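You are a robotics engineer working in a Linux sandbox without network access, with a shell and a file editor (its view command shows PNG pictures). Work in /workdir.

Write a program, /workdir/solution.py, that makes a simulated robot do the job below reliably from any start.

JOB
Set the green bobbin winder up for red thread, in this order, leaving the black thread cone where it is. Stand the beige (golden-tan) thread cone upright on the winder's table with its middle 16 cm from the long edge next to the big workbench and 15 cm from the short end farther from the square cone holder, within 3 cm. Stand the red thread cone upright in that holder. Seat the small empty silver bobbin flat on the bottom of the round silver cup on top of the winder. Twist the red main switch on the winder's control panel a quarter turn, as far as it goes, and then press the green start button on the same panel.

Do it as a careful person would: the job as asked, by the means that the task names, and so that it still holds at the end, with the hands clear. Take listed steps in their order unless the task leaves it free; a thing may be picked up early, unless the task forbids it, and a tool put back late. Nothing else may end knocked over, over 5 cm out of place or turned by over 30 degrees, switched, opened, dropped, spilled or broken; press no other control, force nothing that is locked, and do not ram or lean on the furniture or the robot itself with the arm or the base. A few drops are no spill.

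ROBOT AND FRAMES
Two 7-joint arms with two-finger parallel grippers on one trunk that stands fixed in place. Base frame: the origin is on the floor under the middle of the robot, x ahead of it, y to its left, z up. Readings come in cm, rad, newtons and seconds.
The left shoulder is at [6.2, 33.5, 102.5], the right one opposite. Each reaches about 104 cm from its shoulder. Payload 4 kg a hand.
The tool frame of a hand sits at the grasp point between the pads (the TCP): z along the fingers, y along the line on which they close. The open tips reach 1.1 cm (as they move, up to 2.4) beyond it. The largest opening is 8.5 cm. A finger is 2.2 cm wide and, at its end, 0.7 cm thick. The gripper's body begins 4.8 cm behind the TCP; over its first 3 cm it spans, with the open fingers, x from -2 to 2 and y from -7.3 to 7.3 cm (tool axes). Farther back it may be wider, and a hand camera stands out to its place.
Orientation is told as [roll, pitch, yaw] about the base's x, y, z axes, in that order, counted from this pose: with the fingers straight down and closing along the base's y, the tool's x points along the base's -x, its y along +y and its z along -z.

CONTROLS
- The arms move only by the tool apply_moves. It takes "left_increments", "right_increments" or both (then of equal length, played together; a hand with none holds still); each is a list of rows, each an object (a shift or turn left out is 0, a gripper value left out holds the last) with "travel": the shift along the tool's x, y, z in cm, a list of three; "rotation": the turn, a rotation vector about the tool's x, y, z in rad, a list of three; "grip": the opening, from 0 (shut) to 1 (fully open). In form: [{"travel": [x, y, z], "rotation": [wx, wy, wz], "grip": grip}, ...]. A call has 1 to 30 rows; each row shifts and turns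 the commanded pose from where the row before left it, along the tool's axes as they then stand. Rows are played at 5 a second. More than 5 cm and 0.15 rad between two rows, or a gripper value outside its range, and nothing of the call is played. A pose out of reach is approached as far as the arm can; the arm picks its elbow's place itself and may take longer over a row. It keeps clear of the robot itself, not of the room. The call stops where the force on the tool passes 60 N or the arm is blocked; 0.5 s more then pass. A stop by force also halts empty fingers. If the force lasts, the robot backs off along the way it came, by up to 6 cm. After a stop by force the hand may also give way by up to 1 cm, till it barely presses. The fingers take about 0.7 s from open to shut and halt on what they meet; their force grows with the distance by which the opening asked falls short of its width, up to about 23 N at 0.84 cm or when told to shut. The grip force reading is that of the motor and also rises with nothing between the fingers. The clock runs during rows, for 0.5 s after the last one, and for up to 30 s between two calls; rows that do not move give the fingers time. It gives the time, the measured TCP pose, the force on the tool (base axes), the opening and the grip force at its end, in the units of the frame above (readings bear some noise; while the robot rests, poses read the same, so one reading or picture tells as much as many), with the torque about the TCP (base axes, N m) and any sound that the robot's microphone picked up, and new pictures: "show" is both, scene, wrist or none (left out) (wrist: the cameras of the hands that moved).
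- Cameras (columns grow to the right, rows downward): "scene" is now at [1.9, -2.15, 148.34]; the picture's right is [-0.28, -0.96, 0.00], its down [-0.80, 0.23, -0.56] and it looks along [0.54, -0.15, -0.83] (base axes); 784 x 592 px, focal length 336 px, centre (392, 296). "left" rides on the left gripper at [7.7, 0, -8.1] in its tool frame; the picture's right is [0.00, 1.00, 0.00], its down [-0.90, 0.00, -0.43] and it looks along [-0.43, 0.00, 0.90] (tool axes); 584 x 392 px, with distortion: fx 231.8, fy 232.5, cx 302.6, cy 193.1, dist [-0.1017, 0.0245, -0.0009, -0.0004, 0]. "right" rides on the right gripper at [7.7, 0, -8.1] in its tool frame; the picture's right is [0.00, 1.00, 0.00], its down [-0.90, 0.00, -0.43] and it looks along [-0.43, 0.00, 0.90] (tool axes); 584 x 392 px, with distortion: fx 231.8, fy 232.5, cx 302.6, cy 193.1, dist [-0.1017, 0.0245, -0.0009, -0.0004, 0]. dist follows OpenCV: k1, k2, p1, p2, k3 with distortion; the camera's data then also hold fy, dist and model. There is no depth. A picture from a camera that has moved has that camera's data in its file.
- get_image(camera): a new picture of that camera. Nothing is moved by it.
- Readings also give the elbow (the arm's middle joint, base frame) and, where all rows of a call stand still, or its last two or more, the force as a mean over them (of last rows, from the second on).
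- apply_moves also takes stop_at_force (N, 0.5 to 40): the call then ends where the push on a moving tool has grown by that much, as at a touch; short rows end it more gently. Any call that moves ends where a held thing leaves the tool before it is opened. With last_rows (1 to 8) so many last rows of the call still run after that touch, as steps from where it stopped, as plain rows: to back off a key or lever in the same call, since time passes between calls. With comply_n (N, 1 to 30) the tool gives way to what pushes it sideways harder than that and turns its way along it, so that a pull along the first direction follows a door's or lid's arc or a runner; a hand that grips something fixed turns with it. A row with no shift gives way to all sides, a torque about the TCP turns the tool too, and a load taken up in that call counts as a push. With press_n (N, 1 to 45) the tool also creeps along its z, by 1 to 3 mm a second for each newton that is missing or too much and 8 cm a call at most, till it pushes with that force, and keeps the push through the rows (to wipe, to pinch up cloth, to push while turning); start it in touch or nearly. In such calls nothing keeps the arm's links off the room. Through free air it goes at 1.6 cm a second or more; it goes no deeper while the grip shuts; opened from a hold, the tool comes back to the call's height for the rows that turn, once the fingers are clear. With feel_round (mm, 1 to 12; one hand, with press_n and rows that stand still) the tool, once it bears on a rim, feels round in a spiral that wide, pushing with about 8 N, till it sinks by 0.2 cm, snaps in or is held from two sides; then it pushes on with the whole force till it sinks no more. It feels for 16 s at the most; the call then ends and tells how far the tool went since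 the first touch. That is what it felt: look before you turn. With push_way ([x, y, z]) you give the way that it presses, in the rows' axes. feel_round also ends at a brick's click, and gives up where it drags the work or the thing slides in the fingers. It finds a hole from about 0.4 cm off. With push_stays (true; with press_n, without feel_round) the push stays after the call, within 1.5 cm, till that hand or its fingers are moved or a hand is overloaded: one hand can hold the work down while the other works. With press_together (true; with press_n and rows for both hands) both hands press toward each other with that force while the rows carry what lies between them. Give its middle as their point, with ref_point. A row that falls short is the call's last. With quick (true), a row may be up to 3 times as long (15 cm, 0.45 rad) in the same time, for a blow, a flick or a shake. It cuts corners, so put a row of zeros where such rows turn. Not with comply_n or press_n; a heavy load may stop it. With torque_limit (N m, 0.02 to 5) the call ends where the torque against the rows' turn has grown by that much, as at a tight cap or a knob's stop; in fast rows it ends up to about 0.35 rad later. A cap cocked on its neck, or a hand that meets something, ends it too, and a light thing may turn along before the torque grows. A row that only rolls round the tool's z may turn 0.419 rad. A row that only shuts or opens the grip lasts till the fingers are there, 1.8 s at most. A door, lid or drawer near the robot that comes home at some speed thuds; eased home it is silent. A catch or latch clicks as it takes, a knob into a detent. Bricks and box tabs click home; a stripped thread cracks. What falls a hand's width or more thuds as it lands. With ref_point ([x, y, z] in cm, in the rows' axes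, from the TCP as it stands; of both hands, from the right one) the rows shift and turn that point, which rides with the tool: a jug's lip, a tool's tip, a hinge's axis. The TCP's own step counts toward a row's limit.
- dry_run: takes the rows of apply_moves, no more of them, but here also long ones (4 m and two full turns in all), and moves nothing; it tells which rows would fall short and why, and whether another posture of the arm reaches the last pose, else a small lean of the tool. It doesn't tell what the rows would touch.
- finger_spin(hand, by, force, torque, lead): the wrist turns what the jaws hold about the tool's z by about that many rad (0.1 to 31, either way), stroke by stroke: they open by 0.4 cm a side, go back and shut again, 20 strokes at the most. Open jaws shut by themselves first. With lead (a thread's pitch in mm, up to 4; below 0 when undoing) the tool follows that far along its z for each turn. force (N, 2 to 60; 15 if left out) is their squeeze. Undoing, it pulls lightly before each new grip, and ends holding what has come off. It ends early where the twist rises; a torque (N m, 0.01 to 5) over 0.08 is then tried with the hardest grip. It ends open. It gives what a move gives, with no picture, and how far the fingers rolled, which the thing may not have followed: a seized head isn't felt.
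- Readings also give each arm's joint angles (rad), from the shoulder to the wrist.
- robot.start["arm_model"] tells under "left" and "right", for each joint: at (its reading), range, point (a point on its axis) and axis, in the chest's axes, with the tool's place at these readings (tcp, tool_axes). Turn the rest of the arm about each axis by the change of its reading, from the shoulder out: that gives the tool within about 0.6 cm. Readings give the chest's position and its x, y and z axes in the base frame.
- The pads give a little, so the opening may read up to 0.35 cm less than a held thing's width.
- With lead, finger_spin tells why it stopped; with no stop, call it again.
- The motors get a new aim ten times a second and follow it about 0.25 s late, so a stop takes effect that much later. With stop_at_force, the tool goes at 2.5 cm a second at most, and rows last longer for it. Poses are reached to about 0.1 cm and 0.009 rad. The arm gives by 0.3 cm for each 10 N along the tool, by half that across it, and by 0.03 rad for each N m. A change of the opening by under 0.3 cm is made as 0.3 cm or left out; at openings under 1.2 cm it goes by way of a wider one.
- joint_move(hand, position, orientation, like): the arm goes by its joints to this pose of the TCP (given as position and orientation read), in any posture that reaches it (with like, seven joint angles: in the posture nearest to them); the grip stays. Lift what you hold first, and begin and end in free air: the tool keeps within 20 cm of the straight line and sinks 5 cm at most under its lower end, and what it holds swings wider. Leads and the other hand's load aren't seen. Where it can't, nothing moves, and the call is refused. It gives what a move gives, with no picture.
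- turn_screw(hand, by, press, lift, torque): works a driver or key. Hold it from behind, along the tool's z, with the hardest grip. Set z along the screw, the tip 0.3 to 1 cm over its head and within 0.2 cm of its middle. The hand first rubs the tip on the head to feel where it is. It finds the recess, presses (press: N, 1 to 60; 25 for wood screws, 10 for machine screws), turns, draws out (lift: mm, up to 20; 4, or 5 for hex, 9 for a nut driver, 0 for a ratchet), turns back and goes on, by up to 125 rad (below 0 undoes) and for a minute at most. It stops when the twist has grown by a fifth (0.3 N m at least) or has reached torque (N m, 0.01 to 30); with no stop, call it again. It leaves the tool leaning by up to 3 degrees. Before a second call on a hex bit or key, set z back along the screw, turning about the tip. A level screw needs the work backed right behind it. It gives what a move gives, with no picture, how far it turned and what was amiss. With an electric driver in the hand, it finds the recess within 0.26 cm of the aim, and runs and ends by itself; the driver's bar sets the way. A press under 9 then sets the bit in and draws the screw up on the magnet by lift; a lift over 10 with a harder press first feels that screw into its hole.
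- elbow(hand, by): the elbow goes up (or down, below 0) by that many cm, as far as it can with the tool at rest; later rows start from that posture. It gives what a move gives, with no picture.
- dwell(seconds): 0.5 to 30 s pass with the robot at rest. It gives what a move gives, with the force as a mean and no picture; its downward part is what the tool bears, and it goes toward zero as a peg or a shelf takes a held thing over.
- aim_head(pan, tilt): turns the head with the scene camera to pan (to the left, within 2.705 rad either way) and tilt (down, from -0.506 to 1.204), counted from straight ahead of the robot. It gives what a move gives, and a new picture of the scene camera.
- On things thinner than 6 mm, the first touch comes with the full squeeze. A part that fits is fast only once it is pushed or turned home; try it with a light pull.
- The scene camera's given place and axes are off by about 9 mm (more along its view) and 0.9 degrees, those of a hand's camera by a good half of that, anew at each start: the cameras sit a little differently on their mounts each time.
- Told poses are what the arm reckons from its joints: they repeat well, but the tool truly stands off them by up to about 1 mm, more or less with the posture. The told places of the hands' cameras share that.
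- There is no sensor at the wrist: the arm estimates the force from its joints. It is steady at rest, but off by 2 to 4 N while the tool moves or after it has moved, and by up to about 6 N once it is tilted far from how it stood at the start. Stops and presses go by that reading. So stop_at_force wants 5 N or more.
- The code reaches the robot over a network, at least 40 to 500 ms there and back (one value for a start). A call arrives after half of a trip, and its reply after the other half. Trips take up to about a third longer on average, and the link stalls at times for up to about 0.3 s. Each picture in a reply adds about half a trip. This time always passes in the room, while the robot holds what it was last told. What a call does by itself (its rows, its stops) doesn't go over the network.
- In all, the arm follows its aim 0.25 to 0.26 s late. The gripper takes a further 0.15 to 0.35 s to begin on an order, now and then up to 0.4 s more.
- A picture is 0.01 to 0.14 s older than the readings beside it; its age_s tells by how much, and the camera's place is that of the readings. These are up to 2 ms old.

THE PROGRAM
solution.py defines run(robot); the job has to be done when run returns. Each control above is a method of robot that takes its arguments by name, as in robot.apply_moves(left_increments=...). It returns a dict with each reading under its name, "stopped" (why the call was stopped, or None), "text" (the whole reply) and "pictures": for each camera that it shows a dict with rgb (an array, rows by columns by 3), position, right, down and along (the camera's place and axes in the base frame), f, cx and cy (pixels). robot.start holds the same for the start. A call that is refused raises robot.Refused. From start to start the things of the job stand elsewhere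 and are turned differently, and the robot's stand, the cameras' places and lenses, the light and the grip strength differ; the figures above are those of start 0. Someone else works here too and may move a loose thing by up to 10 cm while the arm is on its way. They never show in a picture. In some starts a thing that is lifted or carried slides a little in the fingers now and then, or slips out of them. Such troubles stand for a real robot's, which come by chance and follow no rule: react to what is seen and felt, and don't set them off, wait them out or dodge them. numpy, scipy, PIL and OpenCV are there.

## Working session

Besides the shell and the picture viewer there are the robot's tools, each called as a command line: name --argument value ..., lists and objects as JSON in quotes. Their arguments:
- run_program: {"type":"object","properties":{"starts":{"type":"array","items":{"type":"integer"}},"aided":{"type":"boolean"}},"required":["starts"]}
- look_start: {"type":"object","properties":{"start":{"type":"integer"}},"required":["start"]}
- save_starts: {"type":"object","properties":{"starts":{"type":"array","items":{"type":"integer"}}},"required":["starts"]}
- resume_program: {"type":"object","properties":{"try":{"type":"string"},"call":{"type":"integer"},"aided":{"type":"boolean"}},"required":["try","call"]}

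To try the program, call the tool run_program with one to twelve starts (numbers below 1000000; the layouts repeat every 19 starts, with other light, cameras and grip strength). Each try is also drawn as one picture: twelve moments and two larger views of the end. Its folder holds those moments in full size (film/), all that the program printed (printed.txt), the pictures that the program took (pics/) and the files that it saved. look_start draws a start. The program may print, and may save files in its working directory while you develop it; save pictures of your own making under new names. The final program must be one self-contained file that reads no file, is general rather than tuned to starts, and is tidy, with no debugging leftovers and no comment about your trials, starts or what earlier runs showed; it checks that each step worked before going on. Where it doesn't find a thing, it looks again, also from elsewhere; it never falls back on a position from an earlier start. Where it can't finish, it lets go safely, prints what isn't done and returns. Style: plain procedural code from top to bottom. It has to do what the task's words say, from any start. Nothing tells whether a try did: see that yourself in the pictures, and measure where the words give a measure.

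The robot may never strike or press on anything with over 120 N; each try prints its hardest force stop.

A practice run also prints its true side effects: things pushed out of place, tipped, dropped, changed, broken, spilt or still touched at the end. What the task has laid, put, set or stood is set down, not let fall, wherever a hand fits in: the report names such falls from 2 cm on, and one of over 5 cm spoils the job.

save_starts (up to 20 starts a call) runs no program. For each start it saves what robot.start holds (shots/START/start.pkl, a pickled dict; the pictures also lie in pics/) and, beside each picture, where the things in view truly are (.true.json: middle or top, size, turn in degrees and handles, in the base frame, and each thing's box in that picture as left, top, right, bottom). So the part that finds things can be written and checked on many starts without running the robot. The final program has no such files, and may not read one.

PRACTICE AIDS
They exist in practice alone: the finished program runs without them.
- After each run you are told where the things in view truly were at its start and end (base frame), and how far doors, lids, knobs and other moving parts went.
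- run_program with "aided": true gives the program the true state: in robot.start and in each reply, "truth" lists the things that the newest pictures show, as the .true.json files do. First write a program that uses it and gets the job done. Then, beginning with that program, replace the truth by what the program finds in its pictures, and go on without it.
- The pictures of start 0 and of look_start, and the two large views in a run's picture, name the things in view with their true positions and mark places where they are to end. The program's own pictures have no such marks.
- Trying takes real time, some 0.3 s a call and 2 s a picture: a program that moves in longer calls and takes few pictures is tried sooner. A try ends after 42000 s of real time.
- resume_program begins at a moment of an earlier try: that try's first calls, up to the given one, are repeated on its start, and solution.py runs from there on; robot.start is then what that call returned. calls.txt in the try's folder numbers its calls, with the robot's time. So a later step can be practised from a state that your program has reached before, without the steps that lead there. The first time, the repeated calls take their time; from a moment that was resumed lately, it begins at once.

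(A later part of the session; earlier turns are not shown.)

View /workdir/v/sc0.png

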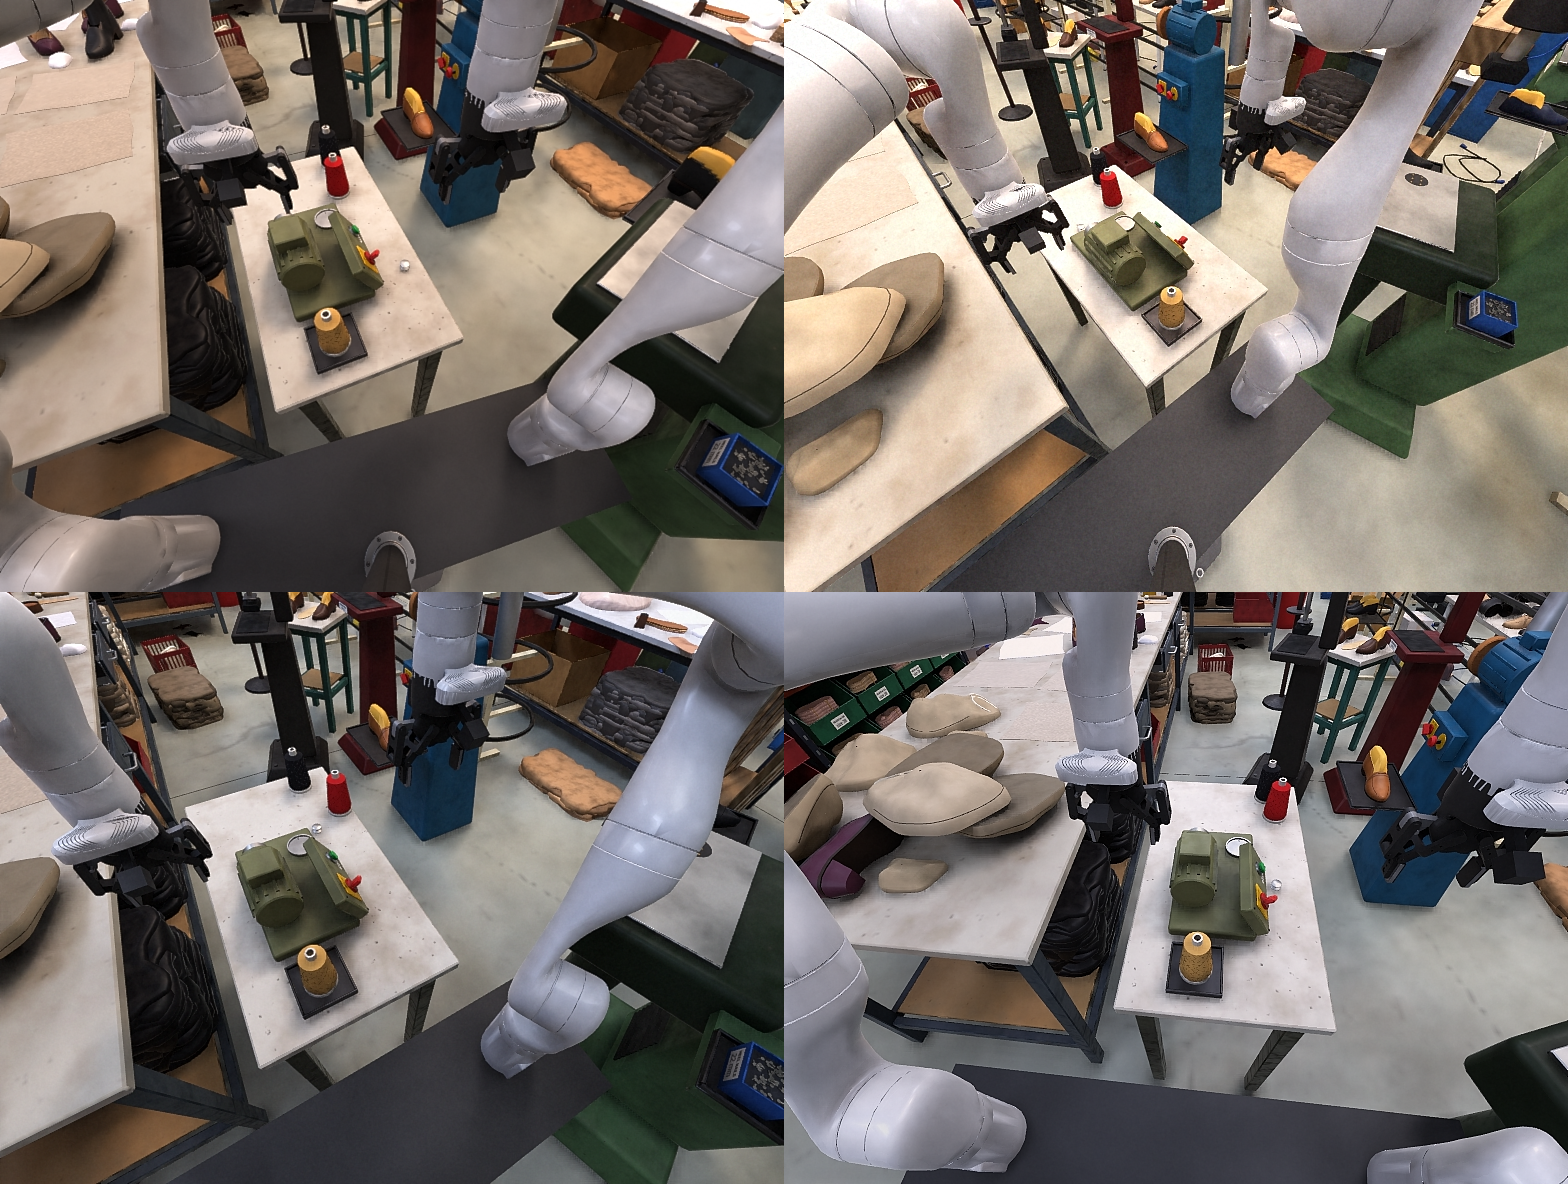

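View /workdir/v/sc4.png

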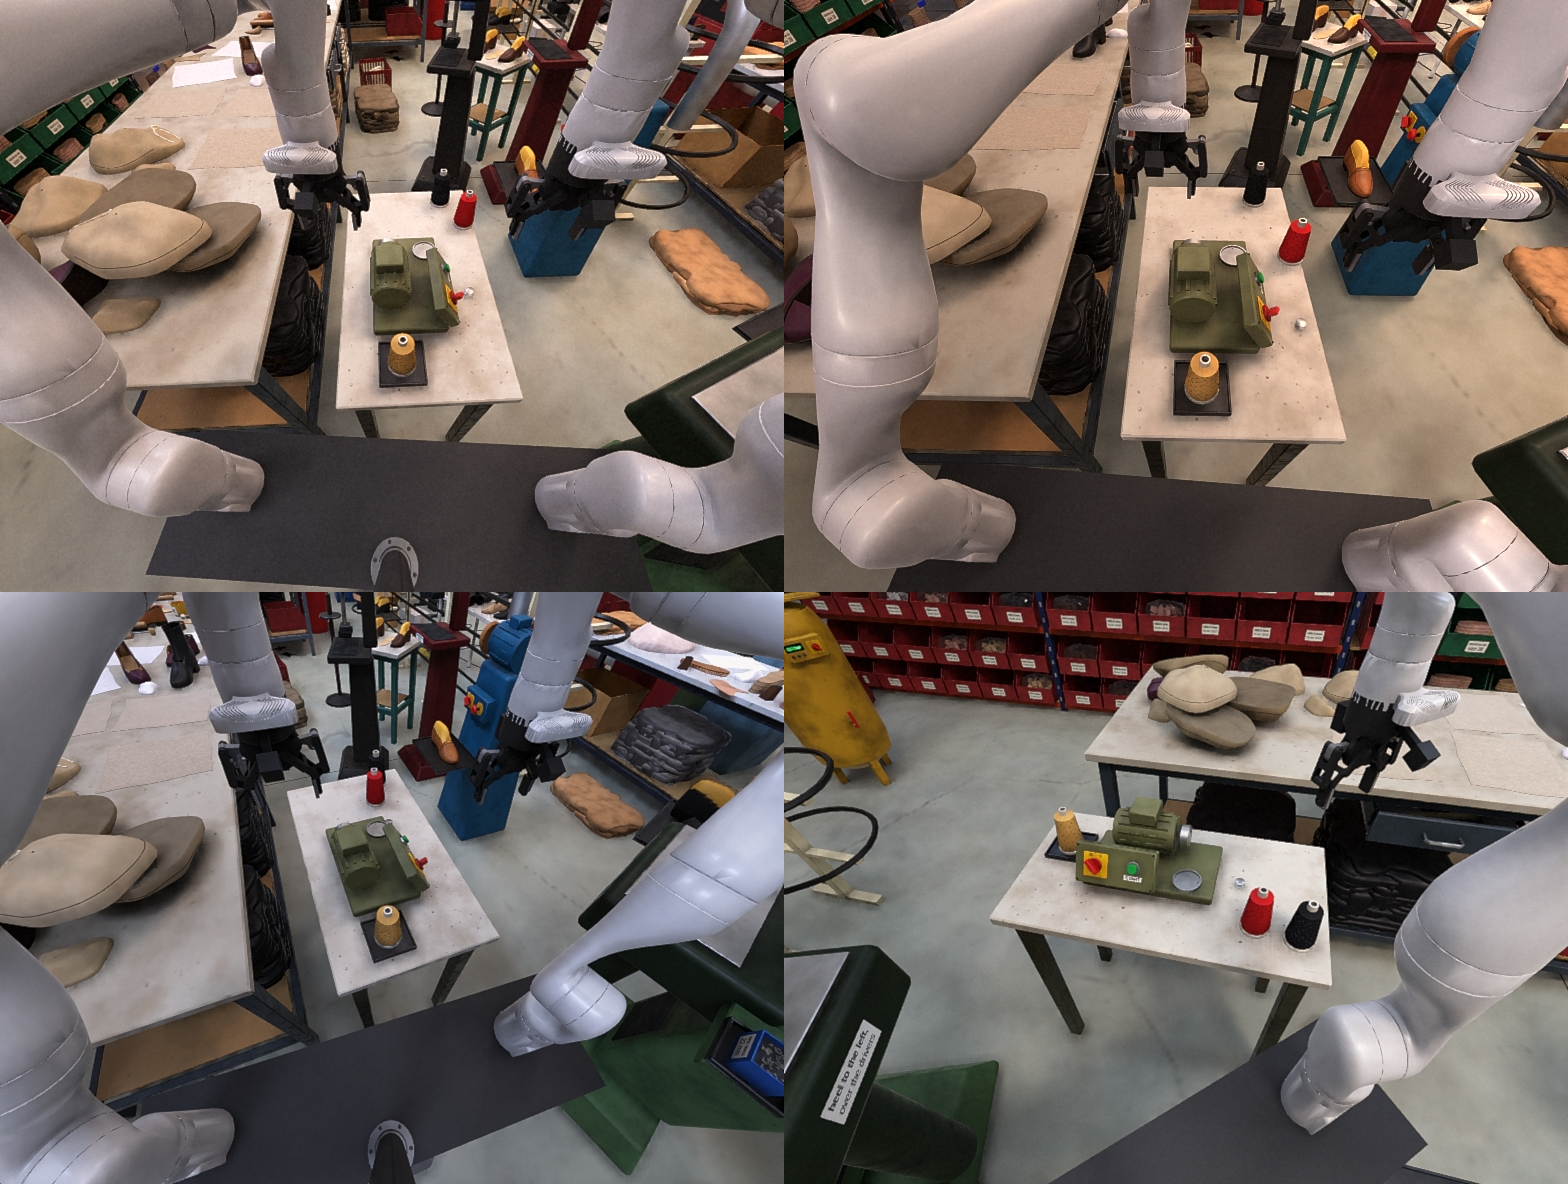

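```bash
cd /workdir; python3 -c "
import cv2,numpy as np
ims=[cv2.resize(cv2.imread(f'shots/{i}/pics/000_scene.png'),(470,355),interpolation=cv2.INTER_AREA) for i in range(8,19)]
ims.append(ims[0]*0)
cv2.imwrite('v/a.png',np.vstack([np.hstack(ims[k:k+3]) for k in (0,3,6,9)]))
a=cv2.imread('shots/7/pics/000_scene.png')[180:400,190:570]
cv2.imwrite('v/b.png',cv2.resize(a,None,fx=3.5,fy=3.5,interpolation=cv2.INTER_CUBIC))
"
```

```text
(no output)
```

View /workdir/v/a.png

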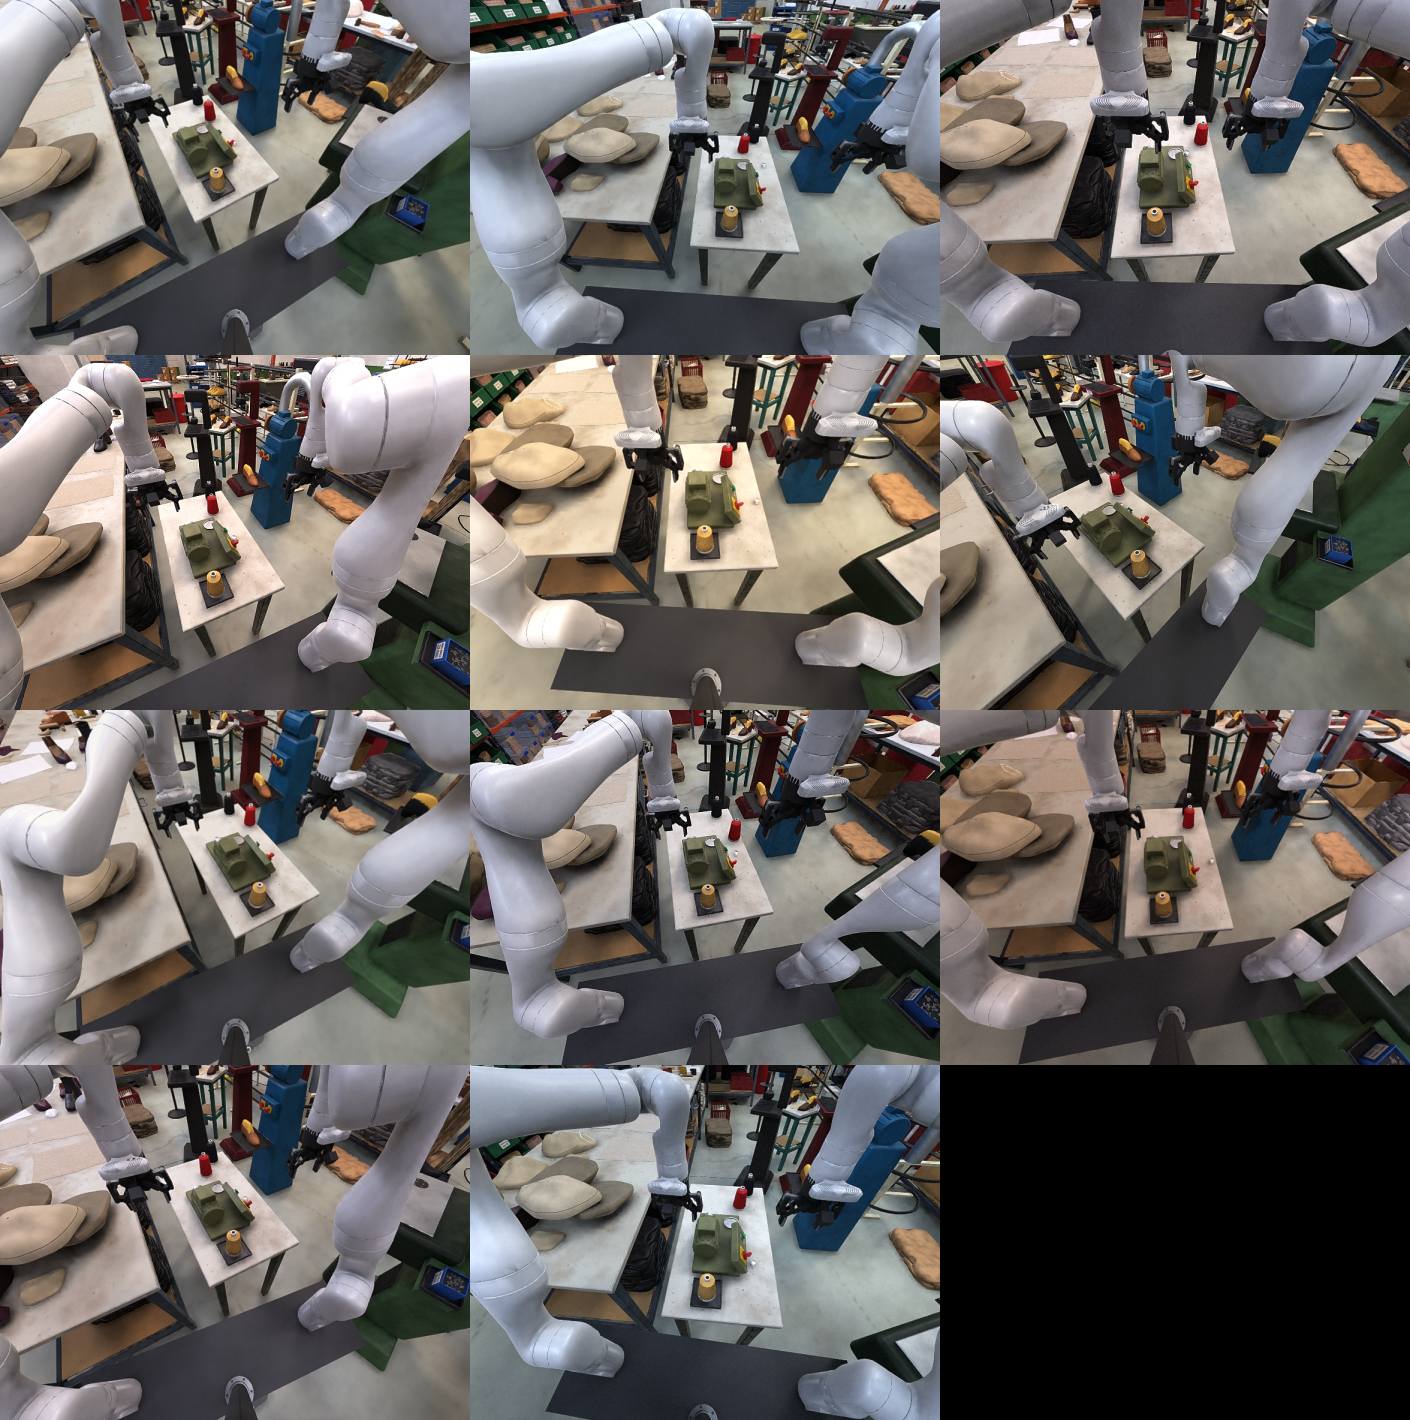

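View /workdir/v/b.png

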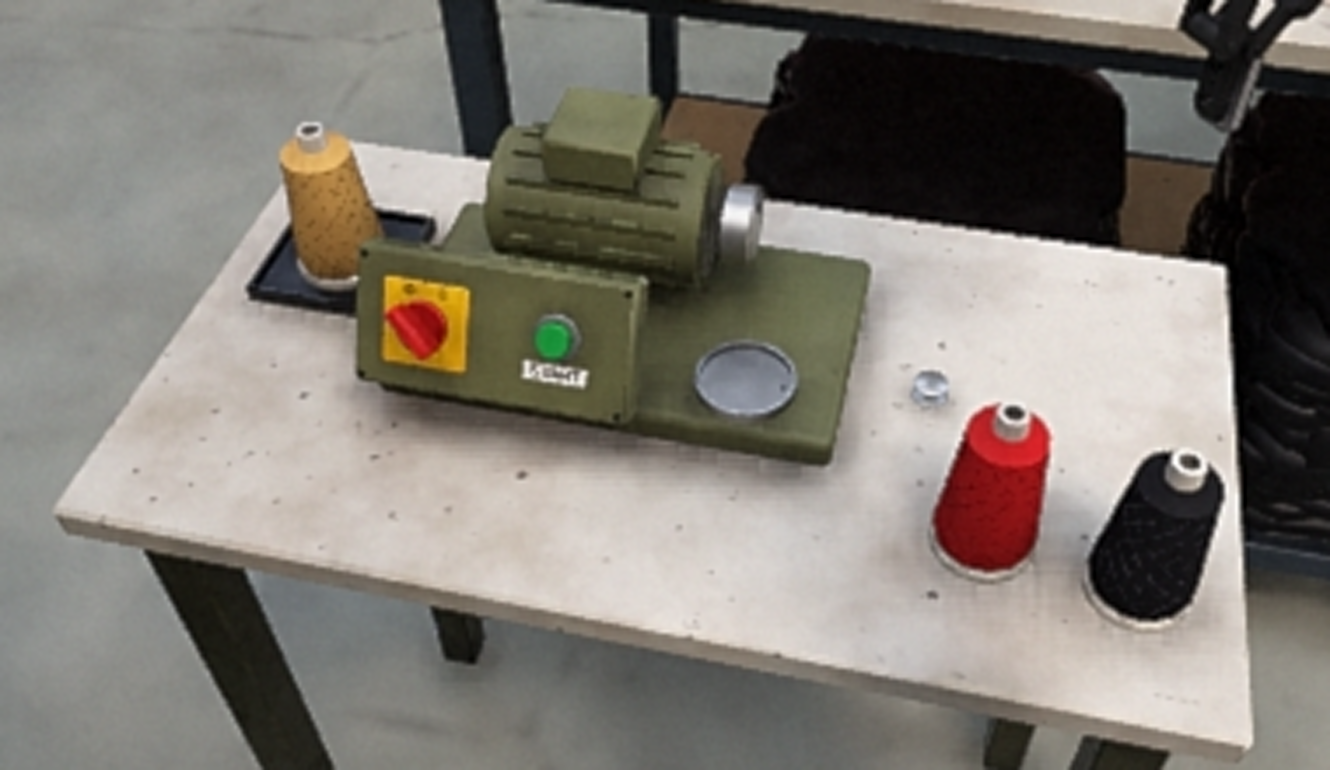

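```bash
cd /workdir; cat > tf.py <<'E'
import json,pickle,numpy as np
def things(i):
    th={}
    for c in ['scene','left','right']:
        for t in json.load(open(f'shots/{i}/pics/000_{c}.true.json'))['things']:
            p=t.get('centre',t.get('top'))
            th[(t['name'],tuple(p))]=t
    return th
def frame(i):
    th=things(i)
    g=lambda n:[np.array(p) for (m,p) in th if m==n]
    cup=g('bobbin winder cup')[0]; beige=[p for p in g('thread cone') if p[2]>84.6][0]
    d=cup-beige; yaw=np.arctan2(d[1],d[0])-np.arctan2(-8.9,35.05)
    R=np.array([[np.cos(yaw),-np.sin(yaw)],[np.sin(yaw),np.cos(yaw)]])
    c=(cup[:2]+beige[:2])/2-R@np.array([-12.525,1.55])
    return c,yaw,R
if __name__=='__main__':
  for i in range(19):
    c,yaw,R=frame(i); th=things(i)
    s=f'{i:2d} c={c.round(1)} yaw={np.degrees(yaw):.1f} robot={(R.T@-c).round(0)} '
    for (n,p),t in sorted(th.items()):
        if n in('bagged pair','nail box','bobbin winder turning cup','bobbin winder drive wheel','bobbin winder cone holder'): continue
        s+=f' {n.split()[-1][:4]}{(R.T@(np.array(p[:2])-c)).round(1)}'
    print(s)
E
python3 tf.py; grep -h -o '"handles[^}]*' shots/{2,3,9}/pics/000_scene.true.json
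```

```text
 0 c=[66.5 -1.4] yaw=6.3 robot=[-66.   9.]  bobb[-15.8 -17.3] cup[ 5.  -2.9] swit[-16.7  -8.4] butt[-7.3 -7.5] cone[-30.   6.] cone[19.  -9.9] tabl[-0.   0.1]
 1 c=[ 62.7 -35.3] yaw=0.9 robot=[-62.  36.]  bobb[15.2  7.4] cup[ 5.  -2.9] swit[-16.7  -8.4] cone[-30.   6.] cone[20.2 -8.1]
 2 c=[ 64.1 -13. ] yaw=-0.7 robot=[-64.  12.]  bobb[12.3 -9.4] cup[ 5.  -2.9] swit[-16.7  -8.4] butt[-7.3 -7.5] cone[-30.   6.] cone[ 17.5 -18.5] tabl[0. 0.]
 3 c=[68.4 -5. ] yaw=-0.7 robot=[-68.   4.]  bobb[ -4.7 -12.6] cup[ 5.  -2.9] swit[-16.8  -8.5] butt[-7.3 -7.5] cone[-30.   6.] cone[ 23.8 -14. ] tabl[-0.1  0. ]
 4 c=[63.3 -3.5] yaw=5.0 robot=[-63.   9.]  bobb[ -9.2 -14.9] cup[ 5.  -2.9] swit[-16.7  -8.4] butt[-7.3 -7.5] cone[-30.1   6. ] cone[ 20.9 -18.4] tabl[-0.1  0.1]
 5 c=[63.4 -8.1] yaw=2.8 robot=[-63.  11.]  bobb[-13.8 -17.6] cup[ 5.  -2.9] swit[-16.7  -8.5] butt[-7.3 -7.5] cone[-30.1   6. ] cone[  8.6 -19.2] tabl[-0.   0.1]
 6 c=[ 65.6 -15.5] yaw=3.4 robot=[-65.  19.]  bobb[ 9.7 -8.3] cup[ 5.  -2.9] swit[-16.8  -8.4] butt[-7.3 -7.5] cone[-30.   6.] cone[23.1 -8. ] tabl[-0.   0.1]
 7 c=[ 62.4 -35.1] yaw=-131.2 robot=[ 15. -70.]  bobb[17.9  2.1] cup[ 5.  -2.9] swit[-16.8  -8.4] butt[-7.3 -7.5] cone[ 33.  -11.9] cone[ 22.7 -10.2] cone[-30.1   6. ] tabl[-0.   0.1]
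 8 c=[ 72.9 -19.1] yaw=3.9 robot=[-71.  24.]  bobb[ -9.9 -13.9] cup[ 5.  -2.9] swit[-16.7  -8.4] butt[-7.3 -7.5] cone[-30.1   6. ] cone[ 15.2 -11.9]
 9 c=[ 71.9 -13.1] yaw=-0.5 robot=[-72.  12.]  bobb[  9.4 -15. ] cup[ 5.  -2.9] swit[-16.6  -8.4] butt[-7.2 -7.5] cone[-30.1   6. ] cone[22.2 -4. ] tabl[-0.   0.2]
10 c=[64.1  2.3] yaw=3.6 robot=[-64.   2.]  bobb[ 8.6 -8.2] cup[ 5.  -2.9] swit[-16.7  -8.5] butt[-7.3 -7.5] cone[-30.   6.] cone[ 16.3 -16.1] tabl[-0.  0.]
11 c=[ 68.7 -13.7] yaw=1.6 robot=[-68.  16.]  bobb[ -6.4 -12.2] cup[ 5.  -2.9] swit[-16.7  -8.5] butt[-7.2 -7.6] cone[-30.1   6. ] cone[18.9 -8.9] tabl[-0.  0.]
12 c=[69.9 -0.3] yaw=5.5 robot=[-70.   7.]  bobb[ -7.4 -19. ] cup[ 5.  -2.9] swit[-16.8  -8.4] butt[-7.3 -7.5] cone[-30.   6.] cone[18.9 -7.2] tabl[-0.1  0.1]
13 c=[ 66.  -31.9] yaw=-1.7 robot=[-67.  30.]  bobb[  7.1 -10.2] cup[ 5.  -2.9] swit[-16.7  -8.4] butt[-7.3 -7.5] cone[-30.   6.] cone[ 17. -16.]
14 c=[ 64.2 -30.3] yaw=4.7 robot=[-62.  35.]  bobb[14.1  5.4] cup[ 5.  -2.9] swit[-16.8  -8.4] butt[-7.3 -7.5] cone[-30.   6.] cone[ 17.4 -17.7]
15 c=[ 69.8 -13. ] yaw=1.3 robot=[-69.  15.]  bobb[ -2.7 -14.8] cup[ 5.  -2.9] swit[-16.7  -8.5] butt[-7.3 -7.5] cone[-30.1   6. ] cone[  9.9 -17.4] tabl[-0.  0.]
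16 c=[62.3 -9.7] yaw=-3.5 robot=[-63.   6.]  bobb[ -5.  -19.2] cup[ 5.  -2.9] swit[-16.7  -8.4] butt[-7.3 -7.5] cone[-30.   6.] cone[ 22.  -10.9] tabl[-0.   0.1]
17 c=[ 71.5 -18.2] yaw=6.8 robot=[-69.  27.]  bobb[ -5.7 -13. ] cup[ 5.  -2.9] swit[-16.7  -8.4] butt[-7.4 -7.5] cone[-30.   6.] cone[23.2 -3.5]
18 c=[62.1 -1.3] yaw=2.1 robot=[-62.   4.]  bobb[-14.8 -12.5] cup[ 5.  -2.9] swit[-16.6  -8.4] butt[-7.3 -7.4] cone[-30.   6.] cone[21.6 -7.2] tabl[-0.   0.1]
"handles": [[47.3, -21.9, 87.7]], "moves": "turns", "axis": [0.01, 0.87, -0.5], "pivot": [47.3, -19.8, 86.5], "now": -0.0, "shut_open": [0.0, 90.0], "box": [345, 283, 362, 301]
"handles": [[51.6, -13.9, 87.7]], "moves": "turns", "axis": [0.01, 0.87, -0.5], "pivot": [51.6, -11.8, 86.5], "now": -0.0, "shut_open": [0.0, 90.0], "box": [476, 301, 494, 318]
"handles": [[55.2, -21.9, 87.7]], "moves": "turns", "axis": [0.0, 0.87, -0.5], "pivot": [55.2, -19.9, 86.5], "now": -0.0, "shut_open": [0.0, 90.0], "box": [481, 310, 495, 324]
```

```bash
cd /workdir; mkdir -p src; cat > src/x_base.py <<'E'
import numpy as np, cv2, pickle
from scipy.spatial.transform import Rotation as Rot
DOWN=np.diag([-1.,1,-1])
def pose(r,h):
    return np.array(r[h+'_position'],float), Rot.from_euler('xyz',r[h+'_orientation']).as_matrix()@DOWN
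def euler(R): return Rot.from_matrix(R@DOWN).as_euler('xyz')
def unit(v):
    v=np.asarray(v,float); return v/np.linalg.norm(v)
def aim(yaw,tilt,roll=0.0):
    z=np.array([np.sin(tilt)*np.cos(yaw),np.sin(tilt)*np.sin(yaw),-np.cos(tilt)])
    x=np.array([np.cos(tilt)*np.cos(yaw),np.cos(tilt)*np.sin(yaw),np.sin(tilt)])
    return np.column_stack([x,np.cross(z,x),z])@Rot.from_rotvec([0,0,roll]).as_matrix()
def rows_to(p0,R0,p1,R1,step=4.0,turn=0.14):
    rv=Rot.from_matrix(R0.T@R1).as_rotvec()
    n=max(1,int(np.ceil(max(np.linalg.norm(p1-p0)/step,np.linalg.norm(rv)/turn))))
    rows=[];R=R0
    for k in range(n):
        rows.append({'travel':(R.T@(p1-p0)/n).tolist(),'rotation':(rv/n).tolist()})
        R=R@Rot.from_rotvec(rv/n).as_matrix()
    return rows
S={}
LOG=[]
def go(robot,h,p,R,show=None,grip=None,step=4.0,**kw):
    p0,R0=pose(S['r'],h)
    rows=rows_to(p0,R0,np.array(p,float),R,step)
    if grip is not None: rows[0]['grip']=grip
    while rows:
        k=dict(kw)
        if len(rows)<=30 and show: k['show']=show
        r=robot.apply_moves(**{h+'_increments':rows[:30]},**k); rows=rows[30:]
        S['r']=r
        if r['stopped']: print('STOP',r['stopped']); break
    q,Q=pose(r,h)
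    print(h,'at',q,'err',np.round(q-p,2),round(np.linalg.norm(Rot.from_matrix(Q.T@R).as_rotvec()),3),r[h+'_joint angles'],r[h+'_elbow'],r[h+'_wrist_force'],r[h+'_width'],'t',r['time_s'])
    LOG.append(r)
    return r
def table_frame(truth):
    g=lambda n:[np.array(t.get('centre',t.get('top'))) for t in truth if t['name']==n]
    cup=g('bobbin winder cup')[0]; beige=[p for p in g('thread cone') if p[2]>84.6][0]
    d=cup-beige; yaw=np.arctan2(d[1],d[0])-np.arctan2(-8.9,35.05)
    R=Rot.from_rotvec([0,0,yaw]).as_matrix()
    c=(cup+beige)/2-R@np.array([-12.525,1.55,0]); c[2]=78
    return c,yaw,R
def look_from(eye,target,xhint):
    # hand pose so that the hand camera is at eye and looks at target
    a=unit(np.array(target)-eye); up=unit(np.array(xhint)-a*(a@np.array(xhint)))
    d=-up; rr=np.cross(d,a)
    C=np.column_stack([rr,d,a]); Ct=np.column_stack([[0,1,0],[-.9028,0,-.4301],[-.4301,0,.9028]])
    R=C@Ct.T
    return eye-R@np.array([7.7,0,-8.1]),R
E
cat > src/x1.py <<'E'
def run(robot):
    S['r']=robot.start
    print(type(robot.start['truth']), str(robot.start['truth'])[:600])
    tr=robot.start['truth']
    if isinstance(tr,dict): tr=tr.get('things',sum([v for v in tr.values() if isinstance(v,list)],[]))
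    c,yaw,T=table_frame(tr)
    W=lambda u,v,z: c+T@np.array([u,v,z])
    for pan,tilt in [(-1.3,0.6),(-1.3,0.1),(1.0,0.5)]:
        r=robot.aim_head(pan=pan,tilt=tilt); LOG.append(r)
    print(r['text'])
    h='right'
    p,R=pose(S['r'],h)
    go(robot,h,p+[8,0,0],aim(yaw+np.pi/2,0.3))
    for eye,tg,xh in [(W(-10,-20,40),W(-10,-5,0),[0,1,0]),(W(-16,-28,24),W(-15,-8,8),[0,0,1]),(W(-8,-28,24),W(-10,-8,8),[0,0,1]),(W(-16,-30,15),W(-16,-8,6),[0,0,1]),(W(-16,-20,28),W(-16,-17,0),[0,1,0]),
        (W(-30,-16,30),W(-30,6,4),[0,0,1]),(W(-30,4,34),W(-30,6,0),[0,1,0]),(W(-10,0,38),W(-10,1,0),[0,1,0]),(W(3,-3,32),W(5,-3,0),[1,1,0]),(W(3,-25,26),W(18,-8,4),[0,0,1])]:
        p,R=look_from(eye,tg,xh)
        print('tcp',p)
        q,Q=pose(S['r'],h)
        go(robot,h,np.array([q[0],q[1],max(q[2],104)]),Q)
        go(robot,h,np.array([p[0],p[1],max(p[2],104)]),R)
        r=go(robot,h,p,R,show='wrist')
    print(r['text'])
    pickle.dump(LOG,open('log.pkl','wb'))
E
cat src/x_base.py src/x1.py > solution.py
```

```text
(no output)
```

run_program --starts '[0]' --aided true

```text
start 0: the program ran to its end; ended at 48 s after 34 calls; force stops 0; side effects: none; picture: runs/002_start0/film.png
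truly, at the start (base frame, cm): thread cone middle [36.0, 1.3, 84.9], turned 6.0 degrees; winder table top [66.5, -1.3, 78.0], turned -174.0 degrees; thread cone middle [86.5, -9.1, 84.4], turned 67.0 degrees; bobbin winder cone holder top [36.0, 1.3, 78.5], turned 6.0 degrees; bobbin middle [52.7, -20.3, 78.7], turned 79.0 degrees; bobbin winder cup top [71.8, -3.7, 81.6], turned 6.0 degrees; bobbin winder main switch middle [50.8, -11.6, 87.4], turned to -0.0 degrees (shut 0.0, open 90.0); bobbin winder start button middle [60.1, -9.6, 87.5], slid to -0.0 (shut 0.0, open 0.4); bobbin winder drive wheel middle [67.8, 6.9, 86.5], turned to -0.0 degrees (shut 0.0, open 360.0); bobbin winder turning cup middle [71.8, -3.7, 81.5], turned to 0.0 degrees (shut 0.0, open 360.0)
truly, at the end (base frame, cm): thread cone middle [36.0, 1.3, 84.9], turned 6.0 degrees; winder table top [66.5, -1.3, 78.0], turned -174.0 degrees; thread cone middle [86.5, -9.1, 84.4], turned 67.0 degrees; bobbin middle [52.7, -20.3, 78.7], turned 79.0 degrees; bobbin winder cup top [71.8, -3.7, 81.6], turned 6.0 degrees; bobbin winder main switch middle [50.8, -11.6, 87.4], turned to -0.0 degrees (shut 0.0, open 90.0); bobbin winder start button middle [60.1, -9.6, 87.5], slid to -0.0 (shut 0.0, open 0.4); bobbin winder turning cup middle [71.8, -3.7, 81.5], turned to 0.0 degrees (shut 0.0, open 360.0); thread cone middle [100.6, -9.5, 84.4], turned 96.0 degrees; bobbin winder drive wheel middle [67.8, 6.9, 86.5], turned to -0.0 degrees (shut 0.0, open 360.0)
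truly, parts that move: bobbin winder main switch turns from 0 (shut) to 90 (open) degrees: -0 at the start, -0 to -0 on the way, -0 at the end; bobbin winder start button slides from 0 (shut) to 4 (open) mm: -0 at the start, -0 to -0 on the way, -0 at the end; bobbin winder drive wheel turns from 0 (shut) to 360 (open) degrees: -0 at the start, -0 to -0 on the way, -0 at the end; bobbin winder turning cup turns from 0 (shut) to 360 (open) degrees: 0 at the start, 0 to 0 on the way, 0 at the end
 1.977, -0.075, 0.764, 0.993] [18.5, -40.6, 142.0] [0.9, 1.3, 0.4] 8.53 t 34.7
tcp [ 56.54885311  -5.65246546 105.28855265]
right at [ 36.17  -3.5  103.95] err [ 0.02 -0.04 -0.05] 0.004 [2.44, -0.319, 1.752, 1.92, -0.122, 0.853, 1.011] [16.51, -40.2, 142.61] [-0.1, 0.9, -1.1] 8.53 t 35.5
right at [ 56.57  -5.61 105.19] err [ 0.02  0.04 -0.1 ] 0.011 [2.859, -0.714, 2.117, 1.232, 0.201, 1.237, 0.993] [32.52, -39.11, 134.7] [1.3, 1.2, -0.2] 8.53 t 37.3
right at [ 56.56  -5.63 105.33] err [0.01 0.02 0.04] 0.008 [2.843, -0.702, 2.108, 1.255, 0.199, 1.211, 0.998] [32.0, -39.39, 134.99] [1.8, 1.3, -1.2] 8.53 t 38.0
tcp [68.04461414 -6.4009164  99.22755985]
right at [ 56.56  -5.64 105.33] err [ 0.   -0.01  0.  ] 0.0 [2.843, -0.702, 2.108, 1.255, 0.199, 1.213, 0.998] [32.0, -39.39, 134.99] [1.6, 1.4, -1.2] 8.53 t 38.8
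right at [ 68.03  -6.47 103.97] err [-0.01 -0.07 -0.03] 0.005 [3.03, -0.663, 2.391, 1.229, 0.367, 0.918, 0.227] [31.6, -34.18, 135.89] [0.7, 0.5, 0.3] 8.53 t 41.3
right at [67.93 -6.37 99.19] err [-0.11  0.03 -0.04] 0.004 [3.014, -0.709, 2.368, 1.33, 0.459, 0.801, 0.157] [33.13, -34.8, 134.69] [0.9, -0.3, 0.7] 8.53 t 42.3
tcp [ 75.24095995 -21.62609101  94.11250464]
right at [ 68.02  -6.43 103.97] err [ 0.09 -0.06 -0.03] 0.004 [3.009, -0.681, 2.323, 1.229, 0.443, 0.934, 0.169] [32.11, -34.91, 135.52] [0.8, 0.7, -1.1] 8.53 t 43.3
right at [ 75.26 -21.39 104.08] err [0.02 0.24 0.08] 0.009 [2.264, -1.279, 1.653, 1.487, 0.372, 0.459, 0.972] [32.6, -63.11, 115.19] [2.2, 2.2, 0.6] 8.53 t 45.8
right at [ 75.31 -21.74  94.21] err [ 0.07 -0.11  0.1 ] 0.003 [2.257, -1.461, 1.714, 1.541, 0.459, 0.358, 1.072] [33.39, -64.49, 107.71] [2.9, 4.1, 1.7] 8.53 t 47.7
time_s: 47.7
left_position: [45.46, 7.15, 111.05]
left_orientation: [0.0, 0.0, 0.0]
left_wrist_force: [-2.0, 0.4, 0.4]
left_wrist_torque: [0.06, -0.22, -0.01]
left_width: 8.53
left_finger_force: 0.0
left_joint angles: [0.398, 0.401, -0.298, 1.164, 0.115, 1.59, 2.471]
left_elbow: [21.2, 27.18, 141.29]
right_position: [75.31, -21.74, 94.21]
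right_orientation: [0.004, 1.248, -2.18]
right_wrist_force: [2.9, 4.1, 1.7]
right_wrist_torque: [-0.66, 0.47, -0.18]
right_width: 8.53
right_finger_force: 0.0
right_joint angles: [2.257, -1.461, 1.714, 1.541, 0.459, 0.358, 1.072]
right_elbow: [33.39, -64.49, 107.71]
right joints allow a turn about the tool's z of: [5.411, -2.618]
chest position: [0.0, 0.01, 102.48]
chest axes: [[1.0, 0.0, 0.0], [0.0, 1.0, 0.0], [0.0, 0.0, 1.0]]
head pan, tilt: [1.0, 0.497]
stops so far: 1
```

```bash
cd /workdir; ls runs/002_start0 runs/002_start0/pics; cut -c1-260 runs/002_start0/printed.txt | grep -v '^left_\|^right_' | head -60
```

```text
runs/002_start0:
calls.txt
film
film.png
log.pkl
pics
printed.txt
solution.py

runs/002_start0/pics:
000_left.json
000_left.png
000_right.json
000_right.png
000_scene.json
000_scene.png
001_scene.json
001_scene.png
002_scene.json
002_scene.png
003_scene.json
003_scene.png
008_right.json
008_right.png
011_right.json
011_right.png
015_right.json
015_right.png
018_right.json
018_right.png
022_right.json
022_right.png
026_right.json
026_right.png
030_right.json
030_right.png
033_right.json
033_right.png
037_right.json
037_right.png
041_right.json
041_right.png
<class 'list'> [{'name': 'thread cone', 'centre': [36.0, 1.3, 84.9], 'size': [7.2, 6.8, 12.8], 'yaw': 6.0, 'tilt': 0, 'foot_top_z': [78.5, 91.3]}, {'name': 'winder table', 'top': [66.5, -1.3, 78.0], 'size': [74.0, 38.0], 'yaw': -174.0}, {'name': 'thread cone',
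time_s: 5.8
chest position: [0.0, 0.01, 102.48]
chest axes: [[1.0, 0.0, 0.0], [0.0, 1.0, 0.0], [0.0, 0.0, 1.0]]
head pan, tilt: [1.0, 0.497]
right at [ 46.01 -25.92 113.41] err [0.04 0.06 0.01] 0.002 [2.213, -0.473, 1.77, 1.382, 0.178, 1.569, 1.29] [18.22, -47.1, 140.19] [1.0, 0.2, 0.7] 8.53 t 8.6
tcp [ 58.31445987 -21.88476299 106.84277731]
right at [ 46.02 -25.92 113.41] err [0.01 0.   0.  ] 0.001 [2.211, -0.475, 1.768, 1.382, 0.176, 1.569, 1.29] [18.18, -47.21, 140.19] [0.8, -0.3, 0.7] 8.53 t 9.4
right at [ 58.3  -21.88 106.84] err [-0.01  0.   -0.  ] 0.005 [2.344, -0.913, 1.855, 1.264, 0.082, 1.326, 1.302] [29.98, -55.59, 128.69] [1.5, 2.3, 0.8] 8.53 t 10.9
right at [ 58.27 -21.86 106.86] err [-0.04  0.02  0.02] 0.01 [2.334, -0.911, 1.847, 1.279, 0.082, 1.309, 1.311] [29.69, -55.8, 128.8] [1.6, 2.6, 0.6] 8.53 t 11.7
tcp [ 53.31941871 -24.82817632  92.65883526]
right at [ 58.28 -21.88 106.87] err [ 0.01 -0.02  0.01] 0.0 [2.334, -0.911, 1.848, 1.278, 0.082, 1.309, 1.311] [29.69, -55.8, 128.8] [1.8, 2.4, 0.7] 8.53 t 12.5
right at [ 53.28 -24.91 104.06] err [-0.04 -0.08  0.06] 0.007 [2.077, -1.304, 1.709, 1.515, -0.075, 1.206, 1.613] [26.68, -67.7, 114.2] [3.1, 3.4, 2.1] 8.53 t 13.8
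right at [ 53.32 -24.75  92.63] err [ 0.    0.08 -0.03] 0.008 [2.087, -1.48, 1.831, 1.546, 0.031, 1.126, 1.745] [27.91, -68.69, 106.9] [2.5, 3.4, 3.1] 8.53 t 15.0
tcp [ 60.35873085 -24.05737979  92.66999718]
right at [ 53.31 -24.7  104.08] err [-0.01  0.05  0.08] 0.009 [2.075, -1.297, 1.712, 1.524, -0.079, 1.192, 1.606] [26.58, -67.71, 114.49] [0.4, 2.7, -0.6] 8.53 t 16.2
right at [ 60.36 -24.05 103.97] err [ 0.    0.01 -0.03] 0.005 [2.361, -1.375, 1.73, 1.037, -0.026, 1.539, 1.6] [36.1, -61.09, 111.32] [1.4, 2.5, 1.8] 8.53 t 17.2
right at [ 60.42 -24.08  92.55] err [ 0.06 -0.02 -0.12] 0.006 [2.358, -1.538, 1.801, 1.063, 0.068, 1.478, 1.742] [36.69, -61.71, 104.49] [1.6, 2.0, 1.4] 8.53 t 18.4
tcp [ 52.97182949 -24.47177533  85.7676688 ]
right at [ 60.42 -24.01 104.2 ] err [0.   0.07 0.2 ] 0.011 [2.363, -1.36, 1.745, 1.035, -0.037, 1.538, 1.604] [36.1, -60.9, 111.9] [1.7, 3.0, -0.2] 8.53 t 19.6
right at [ 52.94 -24.57 103.9 ] err [-0.03 -0.1  -0.1 ] 0.002 [2.096, -1.525, 1.689, 1.496, -0.155, 1.248, 1.71] [28.1, -68.7, 105.0] [2.6, 4.3, 1.8] 8.53 t 20.9
STOP stopped in row 2 (right hand): the arm was blocked (upper arm on something outside); the commanded pose is now the measured one
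right at [ 52.99 -24.53 102.17] err [ 0.02 -0.06 16.4 ] 0.01 [2.098, -1.546, 1.705, 1.492, -0.131, 1.248, 1.726] [28.3, -68.71, 104.18] [2.4, 2.7, 1.7] 8.53 t 21.8
tcp [ 52.68109492 -25.3243511   95.06883598]
right at [ 52.91 -24.48 103.97] err [-0.08  0.05 -0.03] 0.0 [2.096, -1.52, 1.682, 1.496, -0.145, 1.246, 1.702] [28.13, -68.69, 105.19] [2.0, 3.5, 0.9] 8.53 t 22.6
right at [ 52.81 -25.43 103.99] err [ 0.13 -0.11 -0.01] 0.003 [2.246, -0.74, 1.869, 1.477, 0.169, 1.272, 1.297] [24.5, -53.9, 134.01] [0.2, 1.9, -0.5] 8.53 t 24.8
right at [ 52.6  -25.28  95.04] err [-0.08  0.04 -0.03] 0.004 [2.258, -0.836, 1.948, 1.649, 0.25, 1.045, 1.318] [26.68, -55.91, 131.1] [1.5, 2.1, 1.0] 8.53 t 26.1
tcp [ 37.99293762 -16.37064912  97.64947437]
right at [ 52.54 -25.29 104.09] err [-0.06 -0.01  0.09] 0.004 [2.236, -0.73, 1.862, 1.492, 0.169, 1.26, 1.29] [24.1, -53.9, 134.29] [1.4, 1.2, -0.7] 8.53 t 27.3
right at [ 38.09 -16.35 103.92] err [ 0.1   0.02 -0.08] 0.006 [1.937, -1.061, 1.587, 2.063, -0.105, 0.853, 1.532] [20.2, -66.61, 123.59] [2.0, 2.8, 0.9] 8.53 t 29.6
right at [ 37.94 -16.38  97.73] err [-0.05 -0.01  0.08] 0.004 [1.97, -1.164, 1.705, 2.133, -0.007, 0.738, 1.59] [22.09, -67.9, 119.71] [2.0, 3.5, 2.7] 8.53 t 31.3
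tcp [ 36.1919785   -3.52313704 101.19148327]
right at [ 38.   -16.46 104.06] err [ 0.06 -0.08  0.06] 0.004 [1.925, -1.051, 1.578, 2.07, -0.106, 0.848, 1.525] [19.69, -66.5, 124.01] [2.3, 3.9, 0.2] 8.53 t 32.3
right at [ 36.2  -3.5 104.1] err [0.01 0.02 0.1 ] 0.008 [2.457, -0.328, 1.765, 1.902, -0.113, 0.874, 0.995] [16.9, -40.19, 142.51] [1.5, 1.2, 0.7] 8.53 t 33.9
right at [ 36.15  -3.46 101.17] err [-0.04  0.06 -0.02] 0.008 [2.505, -0.367, 1.806, 1.977, -0.075, 0.764, 0.993] [18.5, -40.6, 142.0] [0.9, 1.3, 0.4] 8.53 t 34.7
tcp [ 56.54885311  -5.65246546 105.28855265]
right at [ 36.17  -3.5  103.95] err [ 0.02 -0.04 -0.05] 0.004 [2.44, -0.319, 1.752, 1.92, -0.122, 0.853, 1.011] [16.51, -40.2, 142.61] [-0.1, 0.9, -1.1] 8.53 t 35.5
right at [ 56.57  -5.61 105.19] err [ 0.02  0.04 -0.1 ] 0.011 [2.859, -0.714, 2.117, 1.232, 0.201, 1.237, 0.993] [32.52, -39.11, 134.7] [1.3, 1.2, -0.2] 8.53 t 37.3
right at [ 56.56  -5.63 105.33] err [0.01 0.02 0.04] 0.008 [2.843, -0.702, 2.108, 1.255, 0.199, 1.211, 0.998] [32.0, -39.39, 134.99] [1.8, 1.3, -1.2] 8.53 t 38.0
tcp [68.04461414 -6.4009164  99.22755985]
right at [ 56.56  -5.64 105.33] err [ 0.   -0.01  0.  ] 0.0 [2.843, -0.702, 2.108, 1.255, 0.199, 1.213, 0.998] [32.0, -39.39, 134.99] [1.6, 1.4, -1.2] 8.53 t 38.8
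right at [ 68.03  -6.47 103.97] err [-0.01 -0.07 -0.03] 0.005 [3.03, -0.663, 2.391, 1.229, 0.367, 0.918, 0.227] [31.6, -34.18, 135.89] [0.7, 0.5, 0.3] 8.53 t 41.3
right at [67.93 -6.37 99.19] err [-0.11  0.03 -0.04] 0.004 [3.014, -0.709, 2.368, 1.33, 0.459, 0.801, 0.157] [33.13, -34.8, 134.69] [0.9, -0.3, 0.7] 8.53 t 42.3
tcp [ 75.24095995 -21.62609101  94.11250464]
right at [ 68.02  -6.43 103.97] err [ 0.09 -0.06 -0.03] 0.004 [3.009, -0.681, 2.323, 1.229, 0.443, 0.934, 0.169] [32.11, -34.91, 135.52] [0.8, 0.7, -1.1] 8.53 t 43.3
right at [ 75.26 -21.39 104.08] err [0.02 0.24 0.08] 0.009 [2.264, -1.279, 1.653, 1.487, 0.372, 0.459, 0.972] [32.6, -63.11, 115.19] [2.2, 2.2, 0.6] 8.53 t 45.8
right at [ 75.31 -21.74  94.21] err [ 0.07 -0.11  0.1 ] 0.003 [2.257, -1.461, 1.714, 1.541, 0.459, 0.358, 1.072] [33.39, -64.49, 107.71] [2.9, 4.1, 1.7] 8.53 t 47.7
time_s: 47.7
right joints allow a turn about the tool's z of: [5.411, -2.618]
chest position: [0.0, 0.01, 102.48]
chest axes: [[1.0, 0.0, 0.0], [0.0, 1.0, 0.0], [0.0, 0.0, 1.0]]
head pan, tilt: [1.0, 0.497]
stops so far: 1
```

```bash
cd /workdir; python3 -c "
import cv2,numpy as np
P='runs/002_start0/pics/'
ims=[cv2.imread(P+f'00{i}_scene.png') for i in (1,2,3,0)]
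cv2.imwrite('v/a.png',np.vstack([np.hstack(ims[:2]),np.hstack(ims[2:])]))
ims=[cv2.imread(P+f'{i:03d}_right.png') for i in (8,11,15,22,26,30,33,37,41)]
cv2.imwrite('v/b.png',np.vstack([np.hstack(ims[k:k+3]) for k in (0,3,6)]))
"
```

```text
(no output)
```

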